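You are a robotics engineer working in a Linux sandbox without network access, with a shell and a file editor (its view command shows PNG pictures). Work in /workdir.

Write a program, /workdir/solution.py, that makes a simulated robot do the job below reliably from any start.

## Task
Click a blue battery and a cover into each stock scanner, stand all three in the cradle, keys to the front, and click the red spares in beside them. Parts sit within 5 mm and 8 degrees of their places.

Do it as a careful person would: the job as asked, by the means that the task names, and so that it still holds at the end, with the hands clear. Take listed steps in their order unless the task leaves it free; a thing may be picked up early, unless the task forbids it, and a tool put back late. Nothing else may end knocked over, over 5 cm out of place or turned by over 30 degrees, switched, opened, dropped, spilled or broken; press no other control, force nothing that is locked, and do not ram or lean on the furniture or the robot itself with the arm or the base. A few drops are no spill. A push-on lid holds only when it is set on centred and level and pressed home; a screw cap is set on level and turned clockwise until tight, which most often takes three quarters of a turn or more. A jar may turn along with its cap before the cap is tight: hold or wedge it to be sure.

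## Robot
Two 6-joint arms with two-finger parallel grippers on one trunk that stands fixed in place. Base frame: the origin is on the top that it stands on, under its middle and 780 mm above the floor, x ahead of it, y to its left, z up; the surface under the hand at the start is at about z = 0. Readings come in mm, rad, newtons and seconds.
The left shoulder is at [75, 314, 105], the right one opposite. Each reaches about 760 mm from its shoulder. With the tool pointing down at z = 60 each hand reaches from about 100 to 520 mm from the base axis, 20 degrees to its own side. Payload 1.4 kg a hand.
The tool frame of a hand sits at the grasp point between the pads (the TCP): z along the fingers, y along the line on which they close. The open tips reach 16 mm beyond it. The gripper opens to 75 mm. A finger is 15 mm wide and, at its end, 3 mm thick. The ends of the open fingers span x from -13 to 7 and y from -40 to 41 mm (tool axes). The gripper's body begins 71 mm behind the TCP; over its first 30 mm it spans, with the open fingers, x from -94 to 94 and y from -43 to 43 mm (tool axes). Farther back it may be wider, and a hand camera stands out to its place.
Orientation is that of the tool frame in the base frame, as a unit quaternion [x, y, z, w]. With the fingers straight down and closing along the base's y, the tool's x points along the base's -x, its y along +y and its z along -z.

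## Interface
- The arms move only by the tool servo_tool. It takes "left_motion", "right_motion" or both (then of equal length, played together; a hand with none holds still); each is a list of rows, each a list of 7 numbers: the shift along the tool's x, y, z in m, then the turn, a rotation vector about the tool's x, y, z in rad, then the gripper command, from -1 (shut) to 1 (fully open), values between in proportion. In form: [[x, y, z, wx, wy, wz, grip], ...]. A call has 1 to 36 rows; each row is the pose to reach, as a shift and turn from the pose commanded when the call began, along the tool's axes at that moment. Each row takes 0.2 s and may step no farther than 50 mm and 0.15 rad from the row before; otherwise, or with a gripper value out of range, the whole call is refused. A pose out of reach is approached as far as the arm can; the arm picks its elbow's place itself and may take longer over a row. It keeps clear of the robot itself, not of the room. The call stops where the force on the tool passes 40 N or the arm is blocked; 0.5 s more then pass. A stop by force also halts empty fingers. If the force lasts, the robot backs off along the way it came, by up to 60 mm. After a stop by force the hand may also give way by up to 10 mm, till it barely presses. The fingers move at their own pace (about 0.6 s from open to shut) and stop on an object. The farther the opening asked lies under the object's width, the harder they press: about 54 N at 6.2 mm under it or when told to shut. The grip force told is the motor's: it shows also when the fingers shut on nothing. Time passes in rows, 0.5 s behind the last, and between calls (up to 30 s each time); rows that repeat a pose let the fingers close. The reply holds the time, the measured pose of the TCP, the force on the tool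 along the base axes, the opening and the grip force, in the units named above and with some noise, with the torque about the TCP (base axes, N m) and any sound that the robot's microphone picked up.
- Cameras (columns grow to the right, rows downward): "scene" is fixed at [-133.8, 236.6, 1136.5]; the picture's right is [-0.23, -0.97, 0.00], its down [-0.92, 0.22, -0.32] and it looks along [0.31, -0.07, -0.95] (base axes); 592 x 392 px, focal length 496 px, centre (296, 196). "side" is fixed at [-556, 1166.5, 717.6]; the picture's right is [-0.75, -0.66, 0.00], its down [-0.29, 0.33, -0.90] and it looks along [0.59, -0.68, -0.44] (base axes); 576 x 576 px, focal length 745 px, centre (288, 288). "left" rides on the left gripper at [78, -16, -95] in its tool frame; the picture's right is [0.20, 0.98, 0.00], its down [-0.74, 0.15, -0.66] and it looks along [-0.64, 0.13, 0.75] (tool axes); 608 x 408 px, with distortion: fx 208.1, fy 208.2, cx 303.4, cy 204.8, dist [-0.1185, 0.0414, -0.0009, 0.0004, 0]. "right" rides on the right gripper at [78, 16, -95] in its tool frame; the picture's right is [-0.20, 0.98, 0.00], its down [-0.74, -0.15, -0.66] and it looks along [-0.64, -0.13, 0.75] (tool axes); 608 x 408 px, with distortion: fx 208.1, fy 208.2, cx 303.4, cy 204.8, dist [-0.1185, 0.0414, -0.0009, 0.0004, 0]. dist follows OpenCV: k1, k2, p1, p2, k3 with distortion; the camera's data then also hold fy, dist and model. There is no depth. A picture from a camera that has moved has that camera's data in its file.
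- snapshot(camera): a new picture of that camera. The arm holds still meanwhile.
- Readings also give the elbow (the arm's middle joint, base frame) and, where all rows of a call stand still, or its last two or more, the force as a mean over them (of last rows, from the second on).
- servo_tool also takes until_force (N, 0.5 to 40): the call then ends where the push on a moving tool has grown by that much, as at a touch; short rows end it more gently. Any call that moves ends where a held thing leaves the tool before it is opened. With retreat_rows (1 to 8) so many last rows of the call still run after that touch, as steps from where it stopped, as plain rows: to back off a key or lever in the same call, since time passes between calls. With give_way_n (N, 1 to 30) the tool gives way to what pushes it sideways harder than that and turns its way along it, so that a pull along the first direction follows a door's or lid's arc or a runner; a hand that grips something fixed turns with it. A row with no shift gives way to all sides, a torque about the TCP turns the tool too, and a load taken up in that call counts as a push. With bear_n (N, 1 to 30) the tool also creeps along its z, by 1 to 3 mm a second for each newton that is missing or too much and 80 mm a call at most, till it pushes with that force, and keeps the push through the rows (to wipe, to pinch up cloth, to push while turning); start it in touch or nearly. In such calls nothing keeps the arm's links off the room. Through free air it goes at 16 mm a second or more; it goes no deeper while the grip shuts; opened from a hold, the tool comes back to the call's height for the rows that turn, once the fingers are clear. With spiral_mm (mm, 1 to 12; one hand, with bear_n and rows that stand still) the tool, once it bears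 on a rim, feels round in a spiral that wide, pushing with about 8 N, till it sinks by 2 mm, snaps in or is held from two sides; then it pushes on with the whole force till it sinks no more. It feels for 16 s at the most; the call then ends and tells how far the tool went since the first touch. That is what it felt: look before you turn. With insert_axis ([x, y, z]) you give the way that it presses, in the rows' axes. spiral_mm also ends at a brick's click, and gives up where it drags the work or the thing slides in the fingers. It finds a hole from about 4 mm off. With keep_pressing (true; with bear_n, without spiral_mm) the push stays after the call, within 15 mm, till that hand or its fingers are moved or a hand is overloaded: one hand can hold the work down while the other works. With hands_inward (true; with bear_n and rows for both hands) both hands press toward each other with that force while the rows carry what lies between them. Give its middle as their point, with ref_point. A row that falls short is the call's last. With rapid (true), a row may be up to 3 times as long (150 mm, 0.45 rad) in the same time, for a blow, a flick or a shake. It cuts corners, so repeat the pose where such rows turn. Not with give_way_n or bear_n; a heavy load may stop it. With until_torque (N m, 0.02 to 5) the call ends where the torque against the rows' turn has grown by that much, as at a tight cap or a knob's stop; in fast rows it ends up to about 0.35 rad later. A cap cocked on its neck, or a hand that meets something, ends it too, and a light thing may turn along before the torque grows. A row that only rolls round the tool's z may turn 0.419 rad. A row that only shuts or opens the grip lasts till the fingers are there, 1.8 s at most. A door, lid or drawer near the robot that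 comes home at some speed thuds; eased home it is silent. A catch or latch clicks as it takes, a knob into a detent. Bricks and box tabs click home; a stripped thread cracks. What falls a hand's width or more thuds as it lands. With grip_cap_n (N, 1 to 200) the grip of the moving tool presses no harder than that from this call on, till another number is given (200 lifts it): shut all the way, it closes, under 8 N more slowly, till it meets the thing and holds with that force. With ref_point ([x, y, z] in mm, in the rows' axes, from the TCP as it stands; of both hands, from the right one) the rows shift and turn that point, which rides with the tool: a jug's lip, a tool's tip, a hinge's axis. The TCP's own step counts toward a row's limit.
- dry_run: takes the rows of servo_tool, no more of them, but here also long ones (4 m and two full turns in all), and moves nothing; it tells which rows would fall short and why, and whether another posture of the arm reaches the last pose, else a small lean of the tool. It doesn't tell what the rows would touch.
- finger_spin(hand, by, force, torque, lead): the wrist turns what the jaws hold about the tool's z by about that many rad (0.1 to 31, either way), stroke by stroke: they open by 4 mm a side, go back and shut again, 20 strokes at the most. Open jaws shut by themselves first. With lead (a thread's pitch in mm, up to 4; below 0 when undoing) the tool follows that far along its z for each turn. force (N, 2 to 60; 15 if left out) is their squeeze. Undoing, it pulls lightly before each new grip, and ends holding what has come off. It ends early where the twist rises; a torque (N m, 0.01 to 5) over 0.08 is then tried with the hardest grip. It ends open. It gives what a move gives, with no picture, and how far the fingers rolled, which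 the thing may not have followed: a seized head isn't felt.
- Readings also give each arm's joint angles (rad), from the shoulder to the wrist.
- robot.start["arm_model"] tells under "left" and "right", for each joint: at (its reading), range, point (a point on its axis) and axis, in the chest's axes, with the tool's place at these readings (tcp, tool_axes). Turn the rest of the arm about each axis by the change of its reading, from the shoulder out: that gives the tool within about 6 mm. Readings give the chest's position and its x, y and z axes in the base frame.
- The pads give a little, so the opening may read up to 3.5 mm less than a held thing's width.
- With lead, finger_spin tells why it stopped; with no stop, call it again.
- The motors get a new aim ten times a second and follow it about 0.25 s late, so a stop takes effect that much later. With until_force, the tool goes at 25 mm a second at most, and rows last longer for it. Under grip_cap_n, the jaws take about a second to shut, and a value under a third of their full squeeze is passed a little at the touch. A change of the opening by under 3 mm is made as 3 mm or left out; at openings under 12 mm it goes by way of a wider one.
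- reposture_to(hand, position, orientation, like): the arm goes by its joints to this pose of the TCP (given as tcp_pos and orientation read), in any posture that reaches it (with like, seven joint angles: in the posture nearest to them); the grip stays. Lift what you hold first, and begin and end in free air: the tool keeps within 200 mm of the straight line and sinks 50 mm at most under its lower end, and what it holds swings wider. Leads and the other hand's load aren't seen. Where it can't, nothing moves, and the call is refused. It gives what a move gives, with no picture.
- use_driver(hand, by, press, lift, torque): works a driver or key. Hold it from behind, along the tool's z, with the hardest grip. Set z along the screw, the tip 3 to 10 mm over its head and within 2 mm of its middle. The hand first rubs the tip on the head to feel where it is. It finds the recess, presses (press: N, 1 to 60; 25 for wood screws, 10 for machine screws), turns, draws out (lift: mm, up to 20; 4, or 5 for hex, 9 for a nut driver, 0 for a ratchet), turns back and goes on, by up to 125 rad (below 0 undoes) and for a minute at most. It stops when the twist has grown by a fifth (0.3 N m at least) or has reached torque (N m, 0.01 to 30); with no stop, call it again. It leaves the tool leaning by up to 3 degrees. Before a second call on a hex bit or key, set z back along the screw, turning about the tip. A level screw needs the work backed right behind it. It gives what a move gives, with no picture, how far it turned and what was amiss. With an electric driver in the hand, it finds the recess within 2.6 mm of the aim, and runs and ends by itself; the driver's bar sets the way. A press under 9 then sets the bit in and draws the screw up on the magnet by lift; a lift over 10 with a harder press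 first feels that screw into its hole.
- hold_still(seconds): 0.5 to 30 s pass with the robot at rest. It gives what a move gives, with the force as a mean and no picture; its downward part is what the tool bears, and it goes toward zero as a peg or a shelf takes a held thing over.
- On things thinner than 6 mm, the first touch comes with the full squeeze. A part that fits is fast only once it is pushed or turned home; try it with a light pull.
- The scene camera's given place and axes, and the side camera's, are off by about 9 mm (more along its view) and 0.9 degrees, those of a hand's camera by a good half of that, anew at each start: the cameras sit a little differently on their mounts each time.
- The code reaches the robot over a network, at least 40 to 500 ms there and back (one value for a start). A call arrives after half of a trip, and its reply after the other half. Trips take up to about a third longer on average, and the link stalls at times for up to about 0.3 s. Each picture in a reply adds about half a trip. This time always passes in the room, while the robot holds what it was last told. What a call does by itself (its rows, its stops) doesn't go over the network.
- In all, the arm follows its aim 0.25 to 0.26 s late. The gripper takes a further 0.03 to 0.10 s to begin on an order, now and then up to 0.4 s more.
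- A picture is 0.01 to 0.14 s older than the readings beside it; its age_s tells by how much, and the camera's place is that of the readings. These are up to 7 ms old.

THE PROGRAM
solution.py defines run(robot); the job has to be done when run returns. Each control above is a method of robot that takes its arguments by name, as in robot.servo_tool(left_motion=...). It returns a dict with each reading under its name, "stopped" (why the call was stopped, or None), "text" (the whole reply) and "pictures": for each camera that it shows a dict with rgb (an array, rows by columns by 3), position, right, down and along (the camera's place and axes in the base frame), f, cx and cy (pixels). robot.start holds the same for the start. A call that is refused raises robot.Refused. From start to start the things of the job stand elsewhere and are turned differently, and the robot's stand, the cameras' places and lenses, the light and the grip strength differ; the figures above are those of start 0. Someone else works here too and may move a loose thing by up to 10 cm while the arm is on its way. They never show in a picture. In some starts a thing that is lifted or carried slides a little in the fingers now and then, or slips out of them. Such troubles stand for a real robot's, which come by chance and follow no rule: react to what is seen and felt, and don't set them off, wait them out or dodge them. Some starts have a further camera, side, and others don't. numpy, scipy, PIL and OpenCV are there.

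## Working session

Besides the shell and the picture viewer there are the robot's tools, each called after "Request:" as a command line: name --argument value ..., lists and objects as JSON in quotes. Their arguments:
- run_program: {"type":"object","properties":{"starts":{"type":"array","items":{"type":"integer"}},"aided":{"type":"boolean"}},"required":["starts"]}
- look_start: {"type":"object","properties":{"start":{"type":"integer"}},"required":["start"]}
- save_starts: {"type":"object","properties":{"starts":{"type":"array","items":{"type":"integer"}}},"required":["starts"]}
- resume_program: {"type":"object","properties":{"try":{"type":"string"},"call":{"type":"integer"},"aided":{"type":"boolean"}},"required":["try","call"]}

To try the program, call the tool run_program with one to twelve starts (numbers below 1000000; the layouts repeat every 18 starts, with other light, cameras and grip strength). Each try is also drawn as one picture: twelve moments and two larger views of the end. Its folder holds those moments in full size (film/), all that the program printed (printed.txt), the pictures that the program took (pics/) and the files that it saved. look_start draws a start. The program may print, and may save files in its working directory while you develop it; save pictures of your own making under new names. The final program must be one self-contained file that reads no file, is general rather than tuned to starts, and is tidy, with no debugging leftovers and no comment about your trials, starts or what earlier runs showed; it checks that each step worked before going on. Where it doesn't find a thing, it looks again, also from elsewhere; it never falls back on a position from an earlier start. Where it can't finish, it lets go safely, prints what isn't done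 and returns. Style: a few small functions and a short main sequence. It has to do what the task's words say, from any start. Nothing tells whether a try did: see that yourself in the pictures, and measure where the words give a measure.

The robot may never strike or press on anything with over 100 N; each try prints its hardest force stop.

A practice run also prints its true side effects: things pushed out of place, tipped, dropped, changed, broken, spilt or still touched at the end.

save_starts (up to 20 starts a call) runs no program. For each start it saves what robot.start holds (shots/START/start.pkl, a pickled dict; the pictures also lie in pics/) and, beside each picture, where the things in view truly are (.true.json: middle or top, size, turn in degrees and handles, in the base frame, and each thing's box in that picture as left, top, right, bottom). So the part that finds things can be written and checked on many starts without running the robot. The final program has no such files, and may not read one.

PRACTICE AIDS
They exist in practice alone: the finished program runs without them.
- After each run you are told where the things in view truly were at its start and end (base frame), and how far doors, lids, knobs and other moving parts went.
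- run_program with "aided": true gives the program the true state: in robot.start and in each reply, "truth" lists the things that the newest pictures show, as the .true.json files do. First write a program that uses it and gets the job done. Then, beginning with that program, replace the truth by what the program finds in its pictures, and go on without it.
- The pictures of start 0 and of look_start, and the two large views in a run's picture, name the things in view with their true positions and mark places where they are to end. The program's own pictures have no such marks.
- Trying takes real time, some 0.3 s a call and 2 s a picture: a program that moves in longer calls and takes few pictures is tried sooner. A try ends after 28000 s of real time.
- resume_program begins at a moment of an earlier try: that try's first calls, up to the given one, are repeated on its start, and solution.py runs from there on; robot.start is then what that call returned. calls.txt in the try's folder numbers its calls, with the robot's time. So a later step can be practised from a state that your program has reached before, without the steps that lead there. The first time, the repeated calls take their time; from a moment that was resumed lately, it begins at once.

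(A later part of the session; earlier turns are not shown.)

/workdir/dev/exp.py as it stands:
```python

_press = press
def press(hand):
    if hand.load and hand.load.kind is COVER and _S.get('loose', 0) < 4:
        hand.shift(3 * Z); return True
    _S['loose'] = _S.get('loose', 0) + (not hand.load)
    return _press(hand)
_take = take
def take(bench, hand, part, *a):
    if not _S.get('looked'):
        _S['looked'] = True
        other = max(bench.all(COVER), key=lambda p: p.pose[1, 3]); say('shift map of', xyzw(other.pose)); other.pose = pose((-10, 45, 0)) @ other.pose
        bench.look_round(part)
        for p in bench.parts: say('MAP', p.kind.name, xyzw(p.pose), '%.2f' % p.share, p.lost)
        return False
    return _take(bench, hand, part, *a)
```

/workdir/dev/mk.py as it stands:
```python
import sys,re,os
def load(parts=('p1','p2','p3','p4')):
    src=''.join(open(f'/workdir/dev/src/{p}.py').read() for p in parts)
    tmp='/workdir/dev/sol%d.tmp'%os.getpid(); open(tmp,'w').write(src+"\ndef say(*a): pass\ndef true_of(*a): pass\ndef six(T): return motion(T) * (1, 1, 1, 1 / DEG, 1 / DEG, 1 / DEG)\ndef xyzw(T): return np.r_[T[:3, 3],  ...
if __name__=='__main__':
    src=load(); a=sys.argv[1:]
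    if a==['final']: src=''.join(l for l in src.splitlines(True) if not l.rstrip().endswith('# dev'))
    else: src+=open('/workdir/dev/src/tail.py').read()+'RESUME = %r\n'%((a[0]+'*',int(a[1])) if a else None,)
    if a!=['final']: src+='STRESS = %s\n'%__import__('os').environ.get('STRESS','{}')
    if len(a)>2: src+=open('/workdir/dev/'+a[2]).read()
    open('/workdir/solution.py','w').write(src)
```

```bash
cd /workdir; ls; ls tries 2>/dev/null | tail -20
```

```text
__pycache__
dev
pics
runs
shots
solution.py
start0
```

```bash
cd /workdir/dev; export PYTHONPATH=.:$PYTHONPATH OMP_NUM_THREADS=1; python3 mk.py 033_start67 286 exp.py; cat src/p4.py
```

```text
# ---------------------------------------------------------------- handling

TIGHT, ENOUGH, PLENTY = -4, 2, 5
GRASP_HEIGHTS = {BATTERY: 25, SPARE: 25, COVER: 24}
LEANS = (0, 45, 62, 90, 180)
# Places to lay things down and to hand a scanner over, in the cradle's frame.
SPOTS = [(x, y, 0) for y in (-283, -420, -510, 310) for x in (-40, 38, -118, 135)]
HAND_OVER = hand_pose((-25, -260, 122), 90, 65) @ inv(hand_pose((15, 0, 18), 180))
BY_THE_TOP = pose((-58, 0, 10), -Y * 90 * DEG) @ hand_pose(0 * Z, 0, 20)
# Bearing, radius and tilt of the places from which each hand looks for its parts.
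LOOKOUTS = {"left": [(70, 230, 20), (52, 330, 25), (45, 300, 15), (60, 380, 20), (90, 230, 15),
                     (50, 200, 10)],
            "right": [(35, 260, 10), (15, 400, 20), (15, 300, 10), (25, 180, 0), (25, 380, 10),
                      (5, 380, 10), (45, 200, 10), (0, 230, 5), (60, 280, 10)]}


def grasps(kind, T, shifts=(0,), tilts=(0, 10, 20, 35, 42), widest=60):
    """Poses of the hand in the frame of a part that lies at T, each with its opening."""
    rest = rest_of(T)
    level = pose(kind.size * Z / 2) @ inv(rest)
    ground, top = apply(inv(level), kind.hull)[:, 2].min(), np.abs(rest[2, :3]) @ kind.size / 2
    height = ground + GRASP_HEIGHTS.get(kind, 18) if rest is RESTS[0] else max(ground + 19, top - 15)
    for tilt, shift, yaw in itertools.product(tilts, shifts, (0, 180, 90, -90)):
        grasp = level @ hand_pose((*shift * rest[:2, 0], height + abs(tilt) / 20), yaw, tilt)
        span = np.abs(grasp[:3, 1]) @ kind.size
        on_the_hump = kind.is_scanner and span < 50 and grasp[0, 3] < 35
        if span < widest and not on_the_hump:
            yield grasp, min(75, span + 11)
    if kind is CLOSED and rest is RESTS[0] and widest > COVER.size[0]:
        for tilt, yaw in itertools.product(tilts, (90, -90)):
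            yield hand_pose(SEAT + (GRASP_HEIGHTS[COVER] - 3) * Z, yaw, tilt), 75


def room_at(hand, boxes, kind, place, grasp, opening, slack=1):
    """The room for a hand that grips a part from its sides at a place, and on the way down."""
    if abs((place @ grasp)[2, 1]) > .6:
        return -99
    boxes = boxes + [floor(apply(place, kind.hull)[:, 2].min() - 5)]
    room = min(PLENTY, hand.room(place @ grasp, boxes, opening, slack))
    if room < TIGHT:
        return room
    return min(room, hand.room(above(place @ grasp, 45), boxes, opening, slack + 7))


def choose(bench, hand, part, options, start, goals, least=ENOUGH):
    """The first grasp and opening with about the most room at start and at a goal, if any."""
    room, best = functools.partial(room_at, hand, bench.obstacles(part), part.kind), None
    for option in jumbled(options, 2 * bench.failures):
        if RANDOM.random() < min(.5, (bench.failures - 2) / 6):  # so as not to repeat what fails
            continue
        at_start = room(start, *option)
        for goal in goals:
            if at_start >= least and (at_both := min(at_start, room(goal, *option))) >= least:
                best, least = option, at_both + 1
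        if least > PLENTY:
            break
    return best


def cramped(bench, hand, part, T):
    return not choose(bench, hand, part, grasps(part.kind, T), T, [T])


def roomiest(bench, hand, goals):
    """The first of the goals where the hand has enough room to set its load, else the best."""
    boxes, best, most = bench.obstacles(), None, TIGHT - 2
    for goal in goals:
        room = room_at(hand, boxes, hand.load.kind, goal, inv(hand.load.in_hand), hand.span + 11, 6)
        if room > most:
            best, most = goal, room
        if most >= ENOUGH:
            break
    return best


def space(bench, part, place):
    """How far a part would be from all else if it lay at a place."""
    points = np.vstack([part.kind.hull, part.kind.hull * (.66, 0, 1)])
    return distance(apply(place, points), bench.obstacles(part)).min()


def free_places(bench, part, lean):
    """Poses to set a part down in: flat, or leaning so that it tips onto its underside."""
    places = (bench.frame @ flat(spot, yaw) for spot in SPOTS for yaw in range(-90, 270, 30))
    free = itertools.islice((place for place in places if space(bench, part, place) > 12), 40)
    turns = [part.kind.leaning(axis, lean) for axis in (X, -X, Y, -Y)[:4 if lean % 180 else 1]]
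    return jumbled((place @ turn for place in free for turn in turns), 5 * bench.failures)


def approach(bench, hand, part, target, opening):
    """Hover over a pose in a part's frame; false if the part turns out to have been moved."""
    planned = part.pose
    if opening < hand.opening:
        hand.grip(opening)
    bench.go(hand, above(part.pose @ target, 45))
    hand.grip(opening)
    for height in (25, 21):
        if height == 25 or not bench.track(hand, part):
            bench.locate(hand, part)
        if max(gap(planned, part.pose)) > 12:
            return False
        hand.settle(above(part.pose @ target, height))
    return True


def take(bench, hand, part, grasp, opening):
    """Pick a part up; false if that has to be planned anew."""
    say('take', hand.side, part.kind.name, six(grasp), opening)  # dev
    if not approach(bench, hand, part, grasp, opening):
        return False
    for depth in (0, 7, 14):  # it may lie lower than it looks
        place = pose(-depth * Z) @ part.pose
        if depth:
            hand.grip(opening)
        for _ in range(2):
            hand.line(place @ grasp, until_force=12)
            if gap(hand.tool, place @ grasp)[0] < 9:
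                break
        else:
            hand.shift(45 * Z)
            bench.look_round(part)
            raise Trouble(f"the fingers do not get round the {part.kind.name}")
        hand.settle(place @ grasp)
        say('grasp', part.kind.name, depth, six(inv(place @ grasp) @ hand.tool))  # dev
        in_hand = inv(hand.tool) @ place
        if hand.grip(0) > 10:
            break
    hand.hold(part, in_hand)
    hand.view()
    hand.shift(35 * Z)
    hand.view()
    return True


def let_go(bench, hand, leaning=False):
    """Open the fingers and draw them clear."""
    part, opening, hand.load = hand.load, max(hand.span, hand.value("width")) + 12, None
    bench.place(part, part.kind.settled(hand.tool @ part.in_hand), astray=part.lost)
    hand.grip(min(75, opening))
    back = pose(20 * Z) @ hand.tool @ pose(-70 * Z)
    leaning = leaning and hand.room(back, [floor(0)] + bench.obstacles(part), 75, 10) > TIGHT
    hand.line(back if leaning else pose(50 * Z) @ hand.tool)


def put(bench, hand, places):
    """Set the load down in one of the free places; false if the hand has room in none."""
    part, place = hand.load, roomiest(bench, hand, places)
    if place is None:
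        return False
    bench.go(hand, pose(45 * Z) @ place @ inv(part.in_hand))
    hand.view()
    hand.settle(pose(28 * Z) @ place @ inv(part.in_hand))
    hand.line(pose(-16 * Z) @ place @ inv(part.in_hand), until_force=8)
    say('put', xyzw(place), place[2, :3] * 100, six(inv(place) @ hand.tool @ part.in_hand))  # dev
    part.lost = place[2, 2] < .9
    let_go(bench, hand, leaning=part.lost)
    if not part.lost:
        bench.locate(hand, part)
    return True


def set_down(bench, hand):
    if not any(put(bench, hand, free_places(bench, hand.load, lean)) for lean in LEANS):
        raise NoRoom(f"there is no room to set the {hand.load.kind.name} down")


def lay_anew(bench, first, part, suits, least):
    """Either hand lays a part where it suits, or tips it back, or else takes it to more room."""
    kind, tilt = part.kind, np.arccos(np.clip(part.pose[2, 2], -1, 1)) / DEG
    shifts = (0, 45, -45) if kind.is_scanner else (0,)
    options = list(grasps(kind, part.pose, shifts, (0, 20, 40, -20, -40, 55), 72))
    if abs(part.pose[2, 0]) > .7:
        options += grasps(kind, np.eye(4), shifts, (45, -45))
    hands = [hand for hand in (first, bench.other(first)) if not hand.load
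             and choose(bench, hand, part, options, part.pose, [part.pose], least)]
    steepest = tilt + 25 if least < ENOUGH else max(1, tilt - 8)
    for lean in (lean for lean in LEANS if hands and lean < steepest):
        places = [place for place in free_places(bench, part, lean) if lean or suits(place)]
        places = jumbled(places, 99 * (lean > max(1, tilt - 8)))
        for hand in hands:
            if option := choose(bench, hand, part, options, part.pose, places, least):
                say('lay anew', hand.side, lean, len(places))  # dev
                if take(bench, hand, part, *option) and not put(bench, hand, places):
                    set_down(bench, hand)
                return True
    return False


def drags(part):
    """Ways to slide an empty scanner, each with the place for the fingertips in its well."""
    if part.kind is EMPTY and part.pose[2, 2] > .97:
        for length, slant in itertools.product((-90, 90, -150, 150), (.35, -.35, 0)):
            way = length * np.array([1, slant, 0])
            yield part.pose[:3, :3] @ way, part.pose @ pose(SEAT + np.sign(way) * (12, 5, 0))


def pushes(part):
    """Ways to slide any part, each with the place for the fingertips behind it."""
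    for length, yaw in itertools.product((60, 130, 200, 270, 340), (0, 180, 90, -90)):
        frame = flat(part.kind.middle(part.pose), heading(part.pose[:3, 0]) + yaw)
        back = apply(inv(frame) @ part.pose, part.kind.hull)[:, 0].min()
        yield length * frame[:3, 0], frame @ flat((back - 12, 0, -3), 90)


def plan_slide(bench, hand, part, ways, least):
    """A way that ends where the fingers get round a part, and the hand's pose in its frame."""
    margin = min(ENOUGH, space(bench, part, part.pose) - 6)
    for way, tips in ways(part):
        middle, end = pose(way / 2) @ part.pose, pose(way) @ part.pose
        touches = [(inv(part.pose) @ tips @ hand_pose(0 * Z, yaw, tilt) @ pose(turn=X * roll * DEG)
                    @ pose(-16 * Z), 0)
                   for roll, tilt, yaw in itertools.product((0, 15, -15), (0, 15, 30), (0, 180))]
        if (all(space(bench, part, T) > margin for T in (middle, end))
                and not cramped(bench, hand, part, part.kind.settled(end))
                and (touch := choose(bench, hand, part, touches, part.pose, [end], least))):
            return way, touch[0]


def slide(bench, hand, part, ways, least):
    """Drag or push a part with the shut fingers, out of a place where they find no room."""
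    plan = not hand.load and cramped(bench, hand, part, part.pose) and plan_slide(
        bench, hand, part, ways, least)
    if not plan:
        return False
    way, touch = plan
    say('slide', hand.side, ways.__name__, way, six(touch))  # dev
    if approach(bench, hand, part, touch, 30):
        hand.grip(0)
        hand.line(pose(-8 * (ways is drags) * Z) @ part.pose @ touch, until_force=5)
        start = hand.tool[:3, 3]
        hand.shift(way, stride=6, **({"bear_n": 2} if ways is drags else {"until_force": 15}))
        say('slide end', six(inv(part.pose) @ hand.tool @ inv(touch)))  # dev
        bench.place(part, pose(hand.tool[:3, 3] - start) @ part.pose)
        part.lost = ways is pushes
        hand.shift(60 * Z)
        hand.grip(65)
        if not part.lost:
            bench.locate(hand, part)
    return True


def pick(bench, hand, part, goals, shifts=(0,)):
    """Pick a part up so that it can be set at a goal; lay it anew or pull it out if need be."""
    def plan(T, least=ENOUGH):
        return rest_of(T) is RESTS[0] and choose(
            bench, hand, part, grasps(part.kind, T, shifts), T, goals, least)

    if hand.load and roomiest(bench, hand, goals) is None:
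        set_down(bench, hand)
    for _ in range(8):
        if hand.load:
            return
        if part.lost:
            bench.search(part)
        for least in (ENOUGH, TIGHT):
            if option := plan(part.pose, least):
                take(bench, hand, part, *option)
            if (option or slide(bench, hand, part, drags, ENOUGH)
                    or lay_anew(bench, hand, part, plan, least)
                    or any(slide(bench, one, part, pushes, least) for one in bench.hands)):
                break
        else:
            break
    part.lost = True
    raise Trouble(f"the {part.kind.name} cannot be picked up")


def handiest(bench, hand, kind, near):
    """The part of a kind to deal with next: the held one, a fallen one, else a free one near by."""
    def waiting():
        return [part for part in bench.all(kind) if not (part.laid_out and kind is EMPTY)]

    def rank(part):
        return (part.vain_searches, not (part.lost or part.astray),
                cramped(bench, hand, part, part.pose), norm((part.pose - near)[:2, 3]))

    if hand.load:
        return hand.load
    if all(part.vain_searches for part in waiting()):
        known = sum(not part.lost for part in bench.all(kind))
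        bench.survey(hand, {kind: known + 1}, LOOKOUTS[hand.side])
    if not waiting():
        raise Trouble(f"no {kind.name} is to be seen")
    part = min(waiting(), key=rank)
    if part.lost:
        bench.search(part)
    return part


def lower(bench, hand, host, seat, heights):
    """Bring the load over a seat of host by sight and set it in; returns how far off it stays."""
    def over(height):
        return pose(height * Z) @ host.pose @ seat @ inv(hand.load.in_hand)

    if host.lost:
        bench.search(host)
    for _ in range(3):
        planned = host.pose
        bench.go(hand, over(heights[0]))
        bench.locate(hand, host)
        if max(gap(planned, host.pose)) < 15:
            break
    for height in heights[1:-1]:
        hand.settle(over(height), .6)
        bench.track(hand, host)
        true_offset(host, hand, seat)  # dev
    hand.settle(over(heights[-1]), .6)
    say('over', six(inv(host.pose @ seat) @ hand.tool @ hand.load.in_hand))  # dev
    hand.clicked = False
    hand.line(over(-6), until_force=6)
    say('touch', six(inv(host.pose @ seat) @ hand.tool @ hand.load.in_hand))  # dev
    if (hand.tool - over(0))[2, 3] > 2.5:
        hand.bear(8, 4, spiral_mm=4)
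        say('spiral', six(inv(host.pose @ seat) @ hand.tool @ hand.load.in_hand))  # dev
    return (hand.tool - over(0))[:3, 3]


def press(hand):
    """Press down ever harder till it clicks, and ease off; false if the hand slides aside."""
    start, pressed = hand.tool, 6
    for force, options in ((14, {}), (10, {"spiral_mm": 3}), (22, {}), (30, {})):
        if not hand.clicked and norm((hand.tool - start)[:2, 3]) < 7 and (hand.load or not options):
            hand.bear(pressed := force, 4 if options else 12, **options)
            say('pressed', force, (hand.tool - start)[:3, 3], six(inv(start) @ hand.tool)[3:])  # dev
    hand.shift(.45 * pressed * Z)
    print(hand.load and hand.load.kind.name, hand.clicked, pressed)  # dev
    return norm((hand.tool - start)[:2, 3]) < 7


def press_loose(bench, part):
    """Press on a part that lies loose on its seat, with the shut fingers of an upright hand."""
    for tilt, hand in itertools.product((0, 12), bench.hands[::-1]):
        touches = [(hand_pose(part.kind.size * Z, yaw, tilt) @ pose(turn=X * roll * DEG) @ pose(-16 * Z), 20)
                   for roll, yaw in itertools.product((0, 10, -10), (0, 90, 180, -90))]
        if touch := choose(bench, hand, part, touches, part.pose, [part.pose]):
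            say('press loose', hand.side, six(touch[0]))  # dev
            if not approach(bench, hand, part, touch[0], 45):
                break
            hand.grip(0)
            hand.settle(pose(6 * Z) @ part.pose @ touch[0])
            hand.clicked = False
            hand.shift(-14 * Z, until_force=6)
            press(hand)
            hand.shift(45 * Z)
            return hand.clicked
    return False


def click_in(bench, hand, host, seat, last):
    """Press the load home on a seat of host and let go; it is kept if another seat may suit."""
    part = hand.load
    goal = roomiest(bench, hand, part.kind.alike(host.pose @ seat))
    if goal is None:
        say('no room at seat')  # dev
        return False
    seat = inv(host.pose) @ goal
    off = lower(bench, hand, host, seat, (80, 45, 20, 9, 8))
    seated = (hand.clicked or norm(off) < 12) and press(hand)
    if not (hand.clicked or seated and last):
        hand.shift(45 * Z)
        return False
    let_go(bench, hand)
    bench.place(part, host.pose @ seat, astray=True)
    if hand.clicked or press_loose(bench, part):
        part.share = 0
    return not part.share


def recover(bench, afresh):
    """After a trouble: note what was dropped, lift the hands; afresh, set their loads down too."""
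    for hand in bench.hands:
        if hand.load and not hand.holding:
            say('DROP', hand.side, hand.load.kind.name, hand.load.kind.middle(hand.tool @ hand.load.in_hand))  # dev
            hand.load.lost = True
            let_go(bench, hand)
        elif hand.tool[2, 3] < 90:
            hand.shift((90 - hand.tool[2, 3]) * Z)
        if hand.load and afresh:
            set_down(bench, hand)


# ---------------------------------------------------------------- the job

def explore(bench):
    """Find the parts and the cradle."""
    left, right = bench.hands
    bench.survey(left, {EMPTY: 3}, LOOKOUTS["left"][:2])
    bench.survey(left, {CRADLE: 1},
                 [(-20, 180, 10), (0, 200, 15), (-40, 200, 10), (20, 180, 10), (-10, 160, 20)])
    if not bench.all(CRADLE):
        raise Trouble("the cradle is not to be seen")
    bench.fence()
    bench.survey(left, {EMPTY: 3}, LOOKOUTS["left"][2:])
    bench.look_out(right, 66, 380, 25, [CRADLE])
    bench.survey(right, {BATTERY: 3, SPARE: 2, COVER: 3}, LOOKOUTS["right"])
    bench.fence()
    for part in bench.parts: say('MAP', part.kind.name, xyzw(part.pose), '%.2f' % part.share)  # dev


def lay_out(bench, to_go):
    """The left hand brings a scanner to where both hands reach it."""
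    scanner = handiest(bench, bench.left, EMPTY, bench.left.base)
    spots = [bench.frame @ flat(spot, -90) for spot in SPOTS[:4]]
    spots = [spot for spot in spots if space(bench, scanner, spot) > ENOUGH]
    pick(bench, bench.left, scanner, spots[:to_go], (0, -20, 20))
    if not put(bench, bench.left, spots[:to_go]):
        raise NoRoom("there is no room to lay the scanner out")
    scanner.laid_out = True


def fit(bench, kind, before, after):
    """The right hand clicks a part into a scanner, trying one scanner after the other."""
    hosts = list(RANDOM.permutation(bench.all(before)))
    if not hosts:
        raise Trouble(f"no {before.name} is to be seen")
    part = handiest(bench, bench.right, kind, bench.right.base)
    pick(bench, bench.right, part, kind.alike(hosts[0].pose @ pose(SEAT)))
    for host in hosts:
        if click_in(bench, bench.right, host, pose(SEAT), last=host is hosts[-1]):
            host.kind = after
            return
    raise Trouble(f"the {kind.name} does not click")


def hand_over(bench, scanner):
    """The right hand raises a scanner upright; the left takes its top, from the keys' side."""
    (left, right), goal = bench.hands, bench.frame @ HAND_OVER
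    pick(bench, right, scanner, [goal], (15, 30))
    bench.go(right, goal @ inv(scanner.in_hand))
    right.view()
    held = right.tool @ scanner.in_hand
    left.grip(75)
    bench.go(left, held @ BY_THE_TOP @ pose(-80 * Z), alone=False)
    for back, doubt in ((45, 10), (25, 3), (0, 3), (0, 3)):
        sight = left.view().find(CLOSED, inv(left.camera) @ held, np.repeat((doubt, doubt / 3), 3))
        say('keys %.2f' % sight.share, six(inv(held) @ left.camera @ sight.pose))  # dev
        if sight.share < .6:
            break
        held = left.camera @ sight.pose
        left.settle(held @ BY_THE_TOP @ pose(-back * Z))
    if sight.share < .6 or not 45 < left.grip(0) < 58:
        left.grip(75)
        left.line(left.tool @ pose(-60 * Z))
        raise Trouble("the left hand does not get hold of the scanner")
    right.load = None
    left.hold(scanner, inv(left.tool) @ held)
    right.grip(75)
    right.line(right.tool @ pose(-50 * Z))
    bench.park(right)
    left.check_grip()


def insert(bench, scanner, seat):
    """The left hand gets hold of a scanner's top and sets it into a pocket."""
    left = bench.left
    if scanner.in_hand is None and rest_of(scanner.pose) is not RESTS[0] and (option := choose(
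            bench, left, scanner, grasps(CLOSED, scanner.pose, (-55,)), scanner.pose,
            [bench.cradle.pose @ seat])):
        take(bench, left, scanner, *option)
    if not left.load:
        hand_over(bench, scanner)
    left.view()
    if lower(bench, left, bench.cradle, seat, (55, 42, 38))[2] > 6:
        left.shift(50 * Z)
        raise Trouble("the scanner does not go into its pocket")
    let_go(bench, left)
    sight = left.view().find(CLOSED, inv(left.camera) @ bench.cradle.pose @ seat, (3,) * 6)
    say('stood %.2f %d' % (sight.share, sight.support), six(inv(bench.cradle.pose @ seat) @ left.camera @ sight.pose))  # dev
    if sight.share < .45:
        scanner.lost = True
        raise Trouble("the scanner does not stand in its pocket")


def stand(bench, pocket):
    """Stand a scanner in a pocket of the cradle, keys to the front."""
    seat = pose(pocket + 43 * Z, Y * 90 * DEG) @ pose(-10.25 * Z)
    scanner = bench.left.load or handiest(bench, bench.right, CLOSED, bench.frame @ HAND_OVER)
    if scanner.in_hand is not None or max(gap(scanner.pose, bench.cradle.pose @ seat)) > 9:
        insert(bench, scanner, seat)
    scanner.share = 0
    bench.in_cradle.append((CLOSED, seat))


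def add_spare(bench):
    """The right hand clicks a spare into a free bay of the cradle."""
    bays = [pose(bay) for bay in BAYS
            if all(gap(pose(bay), seat)[0] > 1 for _, seat in bench.in_cradle)]
    spare = handiest(bench, bench.right, SPARE, bench.right.base)
    pick(bench, bench.right, spare, [T for bay in bays for T in SPARE.alike(bench.cradle.pose @ bay)])
    for bay in bays:
        if click_in(bench, bench.right, bench.cradle, bay, last=bay is bays[-1]):
            bench.in_cradle.append((SPARE, bay))
            return
    raise Trouble("the red spare does not click")


def clear_away(bench):
    """Set down what the hands still hold and take them clear of the work."""
    for hand in bench.hands:
        with contextlib.suppress(NoRoom):
            recover(bench, afresh=True)
        if hand.load:
            hand.shift(-hand.tool[2, 3] * Z, until_force=8)
            let_go(bench, hand)
        bench.park(hand)


def attempt(bench, step, *details):
    """Try a step till it works; false if it never does, or if the arms keep meeting things."""
    for bench.failures in range(12):
        try:
            if bench.failures:
                recover(bench, afresh=bench.failures % 2 == 0)
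            say('STEP', step.__name__)  # dev
            step(bench, *details)
            return True
        except (Trouble, bench.left.robot.Refused) as trouble:
            say('TROUBLE', trouble)  # dev
            print(f"{step.__name__}: {trouble}")
            if bench.left.knocks + bench.right.knocks > 3:
                break
    return False


def run(robot):
    bench = Bench(robot)
    steps = ([(explore,)] + [(lay_out, to_go) for to_go in (3, 2, 1)]
             + [(fit, BATTERY, EMPTY, LOADED)] * 3 + [(fit, COVER, LOADED, CLOSED)] * 3
             + [(stand, pocket) for pocket in POCKETS] + [(add_spare,)] * 2)
    bench, steps = resumed(robot, bench, steps)  # dev
    while steps and attempt(bench, *steps[0]):
        steps.pop(0)
        bench.left_to_do = len(steps)  # dev
    attempt(bench, clear_away)
    print("Not done: " + ", ".join(step[0].__name__ for step in steps) if steps else "All done.")
```

Request:
resume_program --try "033_start67" --call 286 --aided true

```text
start 67: the program ran to its end; ended at 1584 s after 645 calls; force stops 0; side effects: none; picture: runs/038_start67/film.png
truly, at the start (base frame, mm): stock scanner middle [425.0, 535.0, 21.0], turned -88.0 degrees; stock scanner middle [423.0, 635.0, 21.0], turned -93.0 degrees; stock scanner middle [242.0, 568.0, 21.0], turned 150.0 degrees; scanner battery middle [217.0, -160.0, 15.0], turned -87.0 degrees; scanner battery middle [219.0, -240.0, 15.0], turned -94.0 degrees; scanner battery middle [299.0, -160.0, 15.0], turned -88.0 degrees; spare battery middle [301.0, -240.0, 18.0], turned -92.0 degrees; spare battery middle [381.0, -160.0, 18.0], turned -85.0 degrees; battery cover middle [381.0, -245.0, 17.0], turned -90.0 degrees; battery cover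 middle [450.0, -157.0, 17.0], turned -179.0 degrees; battery cover middle [469.0, -245.0, 17.0], turned -90.0 degrees; rubber stamp middle [250.0, -320.0, 39.0], turned -90.0 degrees; price checker middle [612.0, -345.0, 104.0], turned -90.0 degrees; scanner cradle middle [243.0, 270.0, 30.0], turned -90.0 degrees; block of goods-in forms middle [265.0, -460.0, 5.0], turned -90.0 degrees; ticket printer switch middle [525.0, -524.0, 103.0], slid to 0.0 (shut 0.0, open 14.0)
truly, at the end (base frame, mm): stock scanner middle [246.0, 331.0, 95.0], turned -90.0 degrees; stock scanner middle [248.0, 256.0, 95.0], turned -91.0 degrees; stock scanner middle [246.0, 406.0, 95.0], turned -90.0 degrees; scanner battery middle [261.0, 331.0, 107.0], turned 90.0 degrees; scanner battery middle [260.0, 406.0, 107.0], turned 90.0 degrees; spare battery middle [243.0, 182.0, 30.0], turned 90.0 degrees; spare battery middle [243.0, 120.0, 30.0], turned 91.0 degrees; battery cover middle [263.0, 331.0, 107.0], turned 90.0 degrees; battery cover middle [265.0, 255.0, 107.0], turned 89.0 degrees; battery cover middle [262.0, 406.0, 107.0], turned 90.0 degrees; rubber stamp middle [250.0, -320.0, 39.0], turned -90.0 degrees; block of goods-in forms middle [265.0, -460.0, 5.0], turned -90.0 degrees; scanner cradle middle [243.0, 270.0, 30.0], turned -90.0 degrees; price checker switch middle [610.0, -338.0, 210.0], slid to 0.0 (shut 0.0, open 14.0); price checker middle [612.0, -345.0, 104.0], turned -90.0 degrees; lab beaker middle [395.0, 725.0, 48.0], turned -180.0 degrees
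truly, parts that move: ticket printer switch slides from 0 (shut) to 14 (open) mm: 0 at the start, 0 to 0 on the way, 0 at the end; flip lid turns from 0 (shut) to 165 (open) degrees: -0 at the start, -0 to -0 on the way, -0 at the end; flip lid turns from 0 (shut) to 165 (open) degrees: -0 at the start, -0 to -0 on the way, -0 at the end; kitchen scale tare button slides from 0 (shut) to 2 (open) mm: -0 at the start, -0 to -0 on the way, -0 at the end; flip lid turns from 0 (shut) to 165 (open) degrees: 0 at the start, 0 to 0 on the way, 0 at the end; flip lid turns from 0 (shut) to 165 (open) degrees: 0 at the start, 0 to 0 on the way, 0 at the end; flip lid turns from 0 (shut) to 165 (open) degrees: 0 at the start, 0 to 0 on the way, 0 at the end; top drawer unit drawer slides from 0 (shut) to 455 (open) mm: 0 at the start, 0 to 0 on the way, 0 at the end
None True 14
None False 30
fit: the cover does not click
None True 14
red spare False 30
add_spare: the red spare does not click
red spare False 30
add_spare: the red spare does not click
red spare True 22
red spare False 30
add_spare: the red spare does not click
red spare True 22
All done.
```

```bash
cd /workdir/runs/038_start67; ls; grep -E "MAP|press|TROUBLE|STEP|shift map|DROP" dev.txt | cut -c1-150 | head -120
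```

```text
calls.txt
dev.txt
film
film.png
log.pkl
pics
printed.txt
solution.py
[286] STEP fit
[286] shift map of [ 442.8 -161.6    4.8  -88.7]
[294] MAP scanner with battery [202.8  -7.3   9.  -89.7] 1.00 False
[294] MAP scanner with battery [281.7  -9.1   9.4 -89.8] 0.87 False
[294] MAP scanner with battery [127.9  -7.3   2.7 -89.9] 0.84 False
[294] MAP cradle [234.1 269.3   6.1   0.6] 0.92 False
[294] MAP blue battery [283.1   3.5   6.   90. ] 0.00 False
[294] MAP blue battery [128.9   7.    6.   90.2] 0.00 False
[294] MAP red spare [ 372.4 -165.7    6.7 -174.4] 0.96 False
[294] MAP red spare [ 293.7 -245.3    7.5   -1.7] 1.00 False
[294] MAP cover [ 462.9 -249.8    4.4    0.5] 0.83 False
[294] MAP cover [ 443.2 -162.2    4.2  -88.7] 0.87 False
[294] MAP cover [ 373.6 -250.1    6.7    0.2] 0.86 False
[294] MAP blue battery [202.3   6.7   6.   90.5] 0.00 False
[376] press loose right [ -0.   0.  34.   0. 180.   0.]
[390] pressed 14 [ 0.4  0.4 -4. ] [ 0.5 -0.2  0.1]
[392] STEP fit
[449] press loose right [ -0.   0.  34.   0. 180.   0.]
[461] pressed 14 [-0.5  0.1 -1.4] [ 0. -0.  0.]
[462] pressed 22 [-0.6 -0.2 -2.1] [ 0.1  0.1 -0.1]
[463] pressed 30 [-0.6 -2.6 -6.1] [ 0.   0.3 -0.1]
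[465] TROUBLE the cover does not click
[465] STEP fit
[515] press loose right [ -0.   0.  34.   0. 180.   0.]
[527] pressed 14 [ 0.   0.6 -3.1] [ 0.2 -0.3  0. ]
[529] STEP fit
[567] STEP stand
[611] STEP stand
[662] STEP stand
[707] STEP add_spare
[749] pressed 14 [-0.6  0.1 -0.7] [-0.3 -0.3  0.5]
[750] pressed 10 [-0.4  0.6 -0.3] [ 0.6 -0.2  1.6]
[751] pressed 22 [-1.   0.2 -2.2] [ 0.2 -0.3  1. ]
[752] pressed 30 [-2.5 -1.3 -7. ] [0.3 0.1 1. ]
[754] TROUBLE the red spare does not click
[755] STEP add_spare
[779] pressed 14 [-0.2  0.2 -0.7] [-0.2  0.  -0.3]
[780] pressed 10 [ 1.9 -0.4 -0.3] [ 1.   0.6 -0.7]
[781] pressed 22 [ 0.6 -0.2 -2.1] [ 0.5  0.7 -0.6]
[782] pressed 30 [-1.5 -1.5 -6.3] [ 0.5  1.1 -0.6]
[784] TROUBLE the red spare does not click
[794] STEP add_spare
[835] pressed 14 [-0.  -0.  -1.3] [ 0.   0.1 -0. ]
[836] pressed 10 [ 0.4  0.3 -0.6] [-0.2  0.1  0. ]
[837] pressed 22 [-0.2  0.6 -4.2] [-0.1  0.2 -0. ]
[840] STEP add_spare
[877] pressed 14 [ 2.4  1.9 -1.3] [ 0.5 -1.2 -0.4]
[878] pressed 10 [ 0.1  1.8 -2.2] [ 1.2  0.1 -1.6]
[879] pressed 22 [ 1.   5.6 -3.9] [ 2.1 -1.2 -1.9]
[880] pressed 30 [ 4.   6.6 -1.3] [ 3.4 -1.9 -1.9]
[883] press loose right [ -0.    2.8  34.8   0.  179.3 -15.7]
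[887] TROUBLE the red spare does not click
[887] STEP add_spare
[923] pressed 14 [-0.5 -0.  -2.2] [-0.  -0.3 -0.1]
[924] pressed 10 [ 0.4 -0.  -1.6] [-0.1  0.2  0.1]
[925] pressed 22 [-0.4 -0.2 -5. ] [-0.5 -0.1  0.3]
[928] STEP clear_away
```

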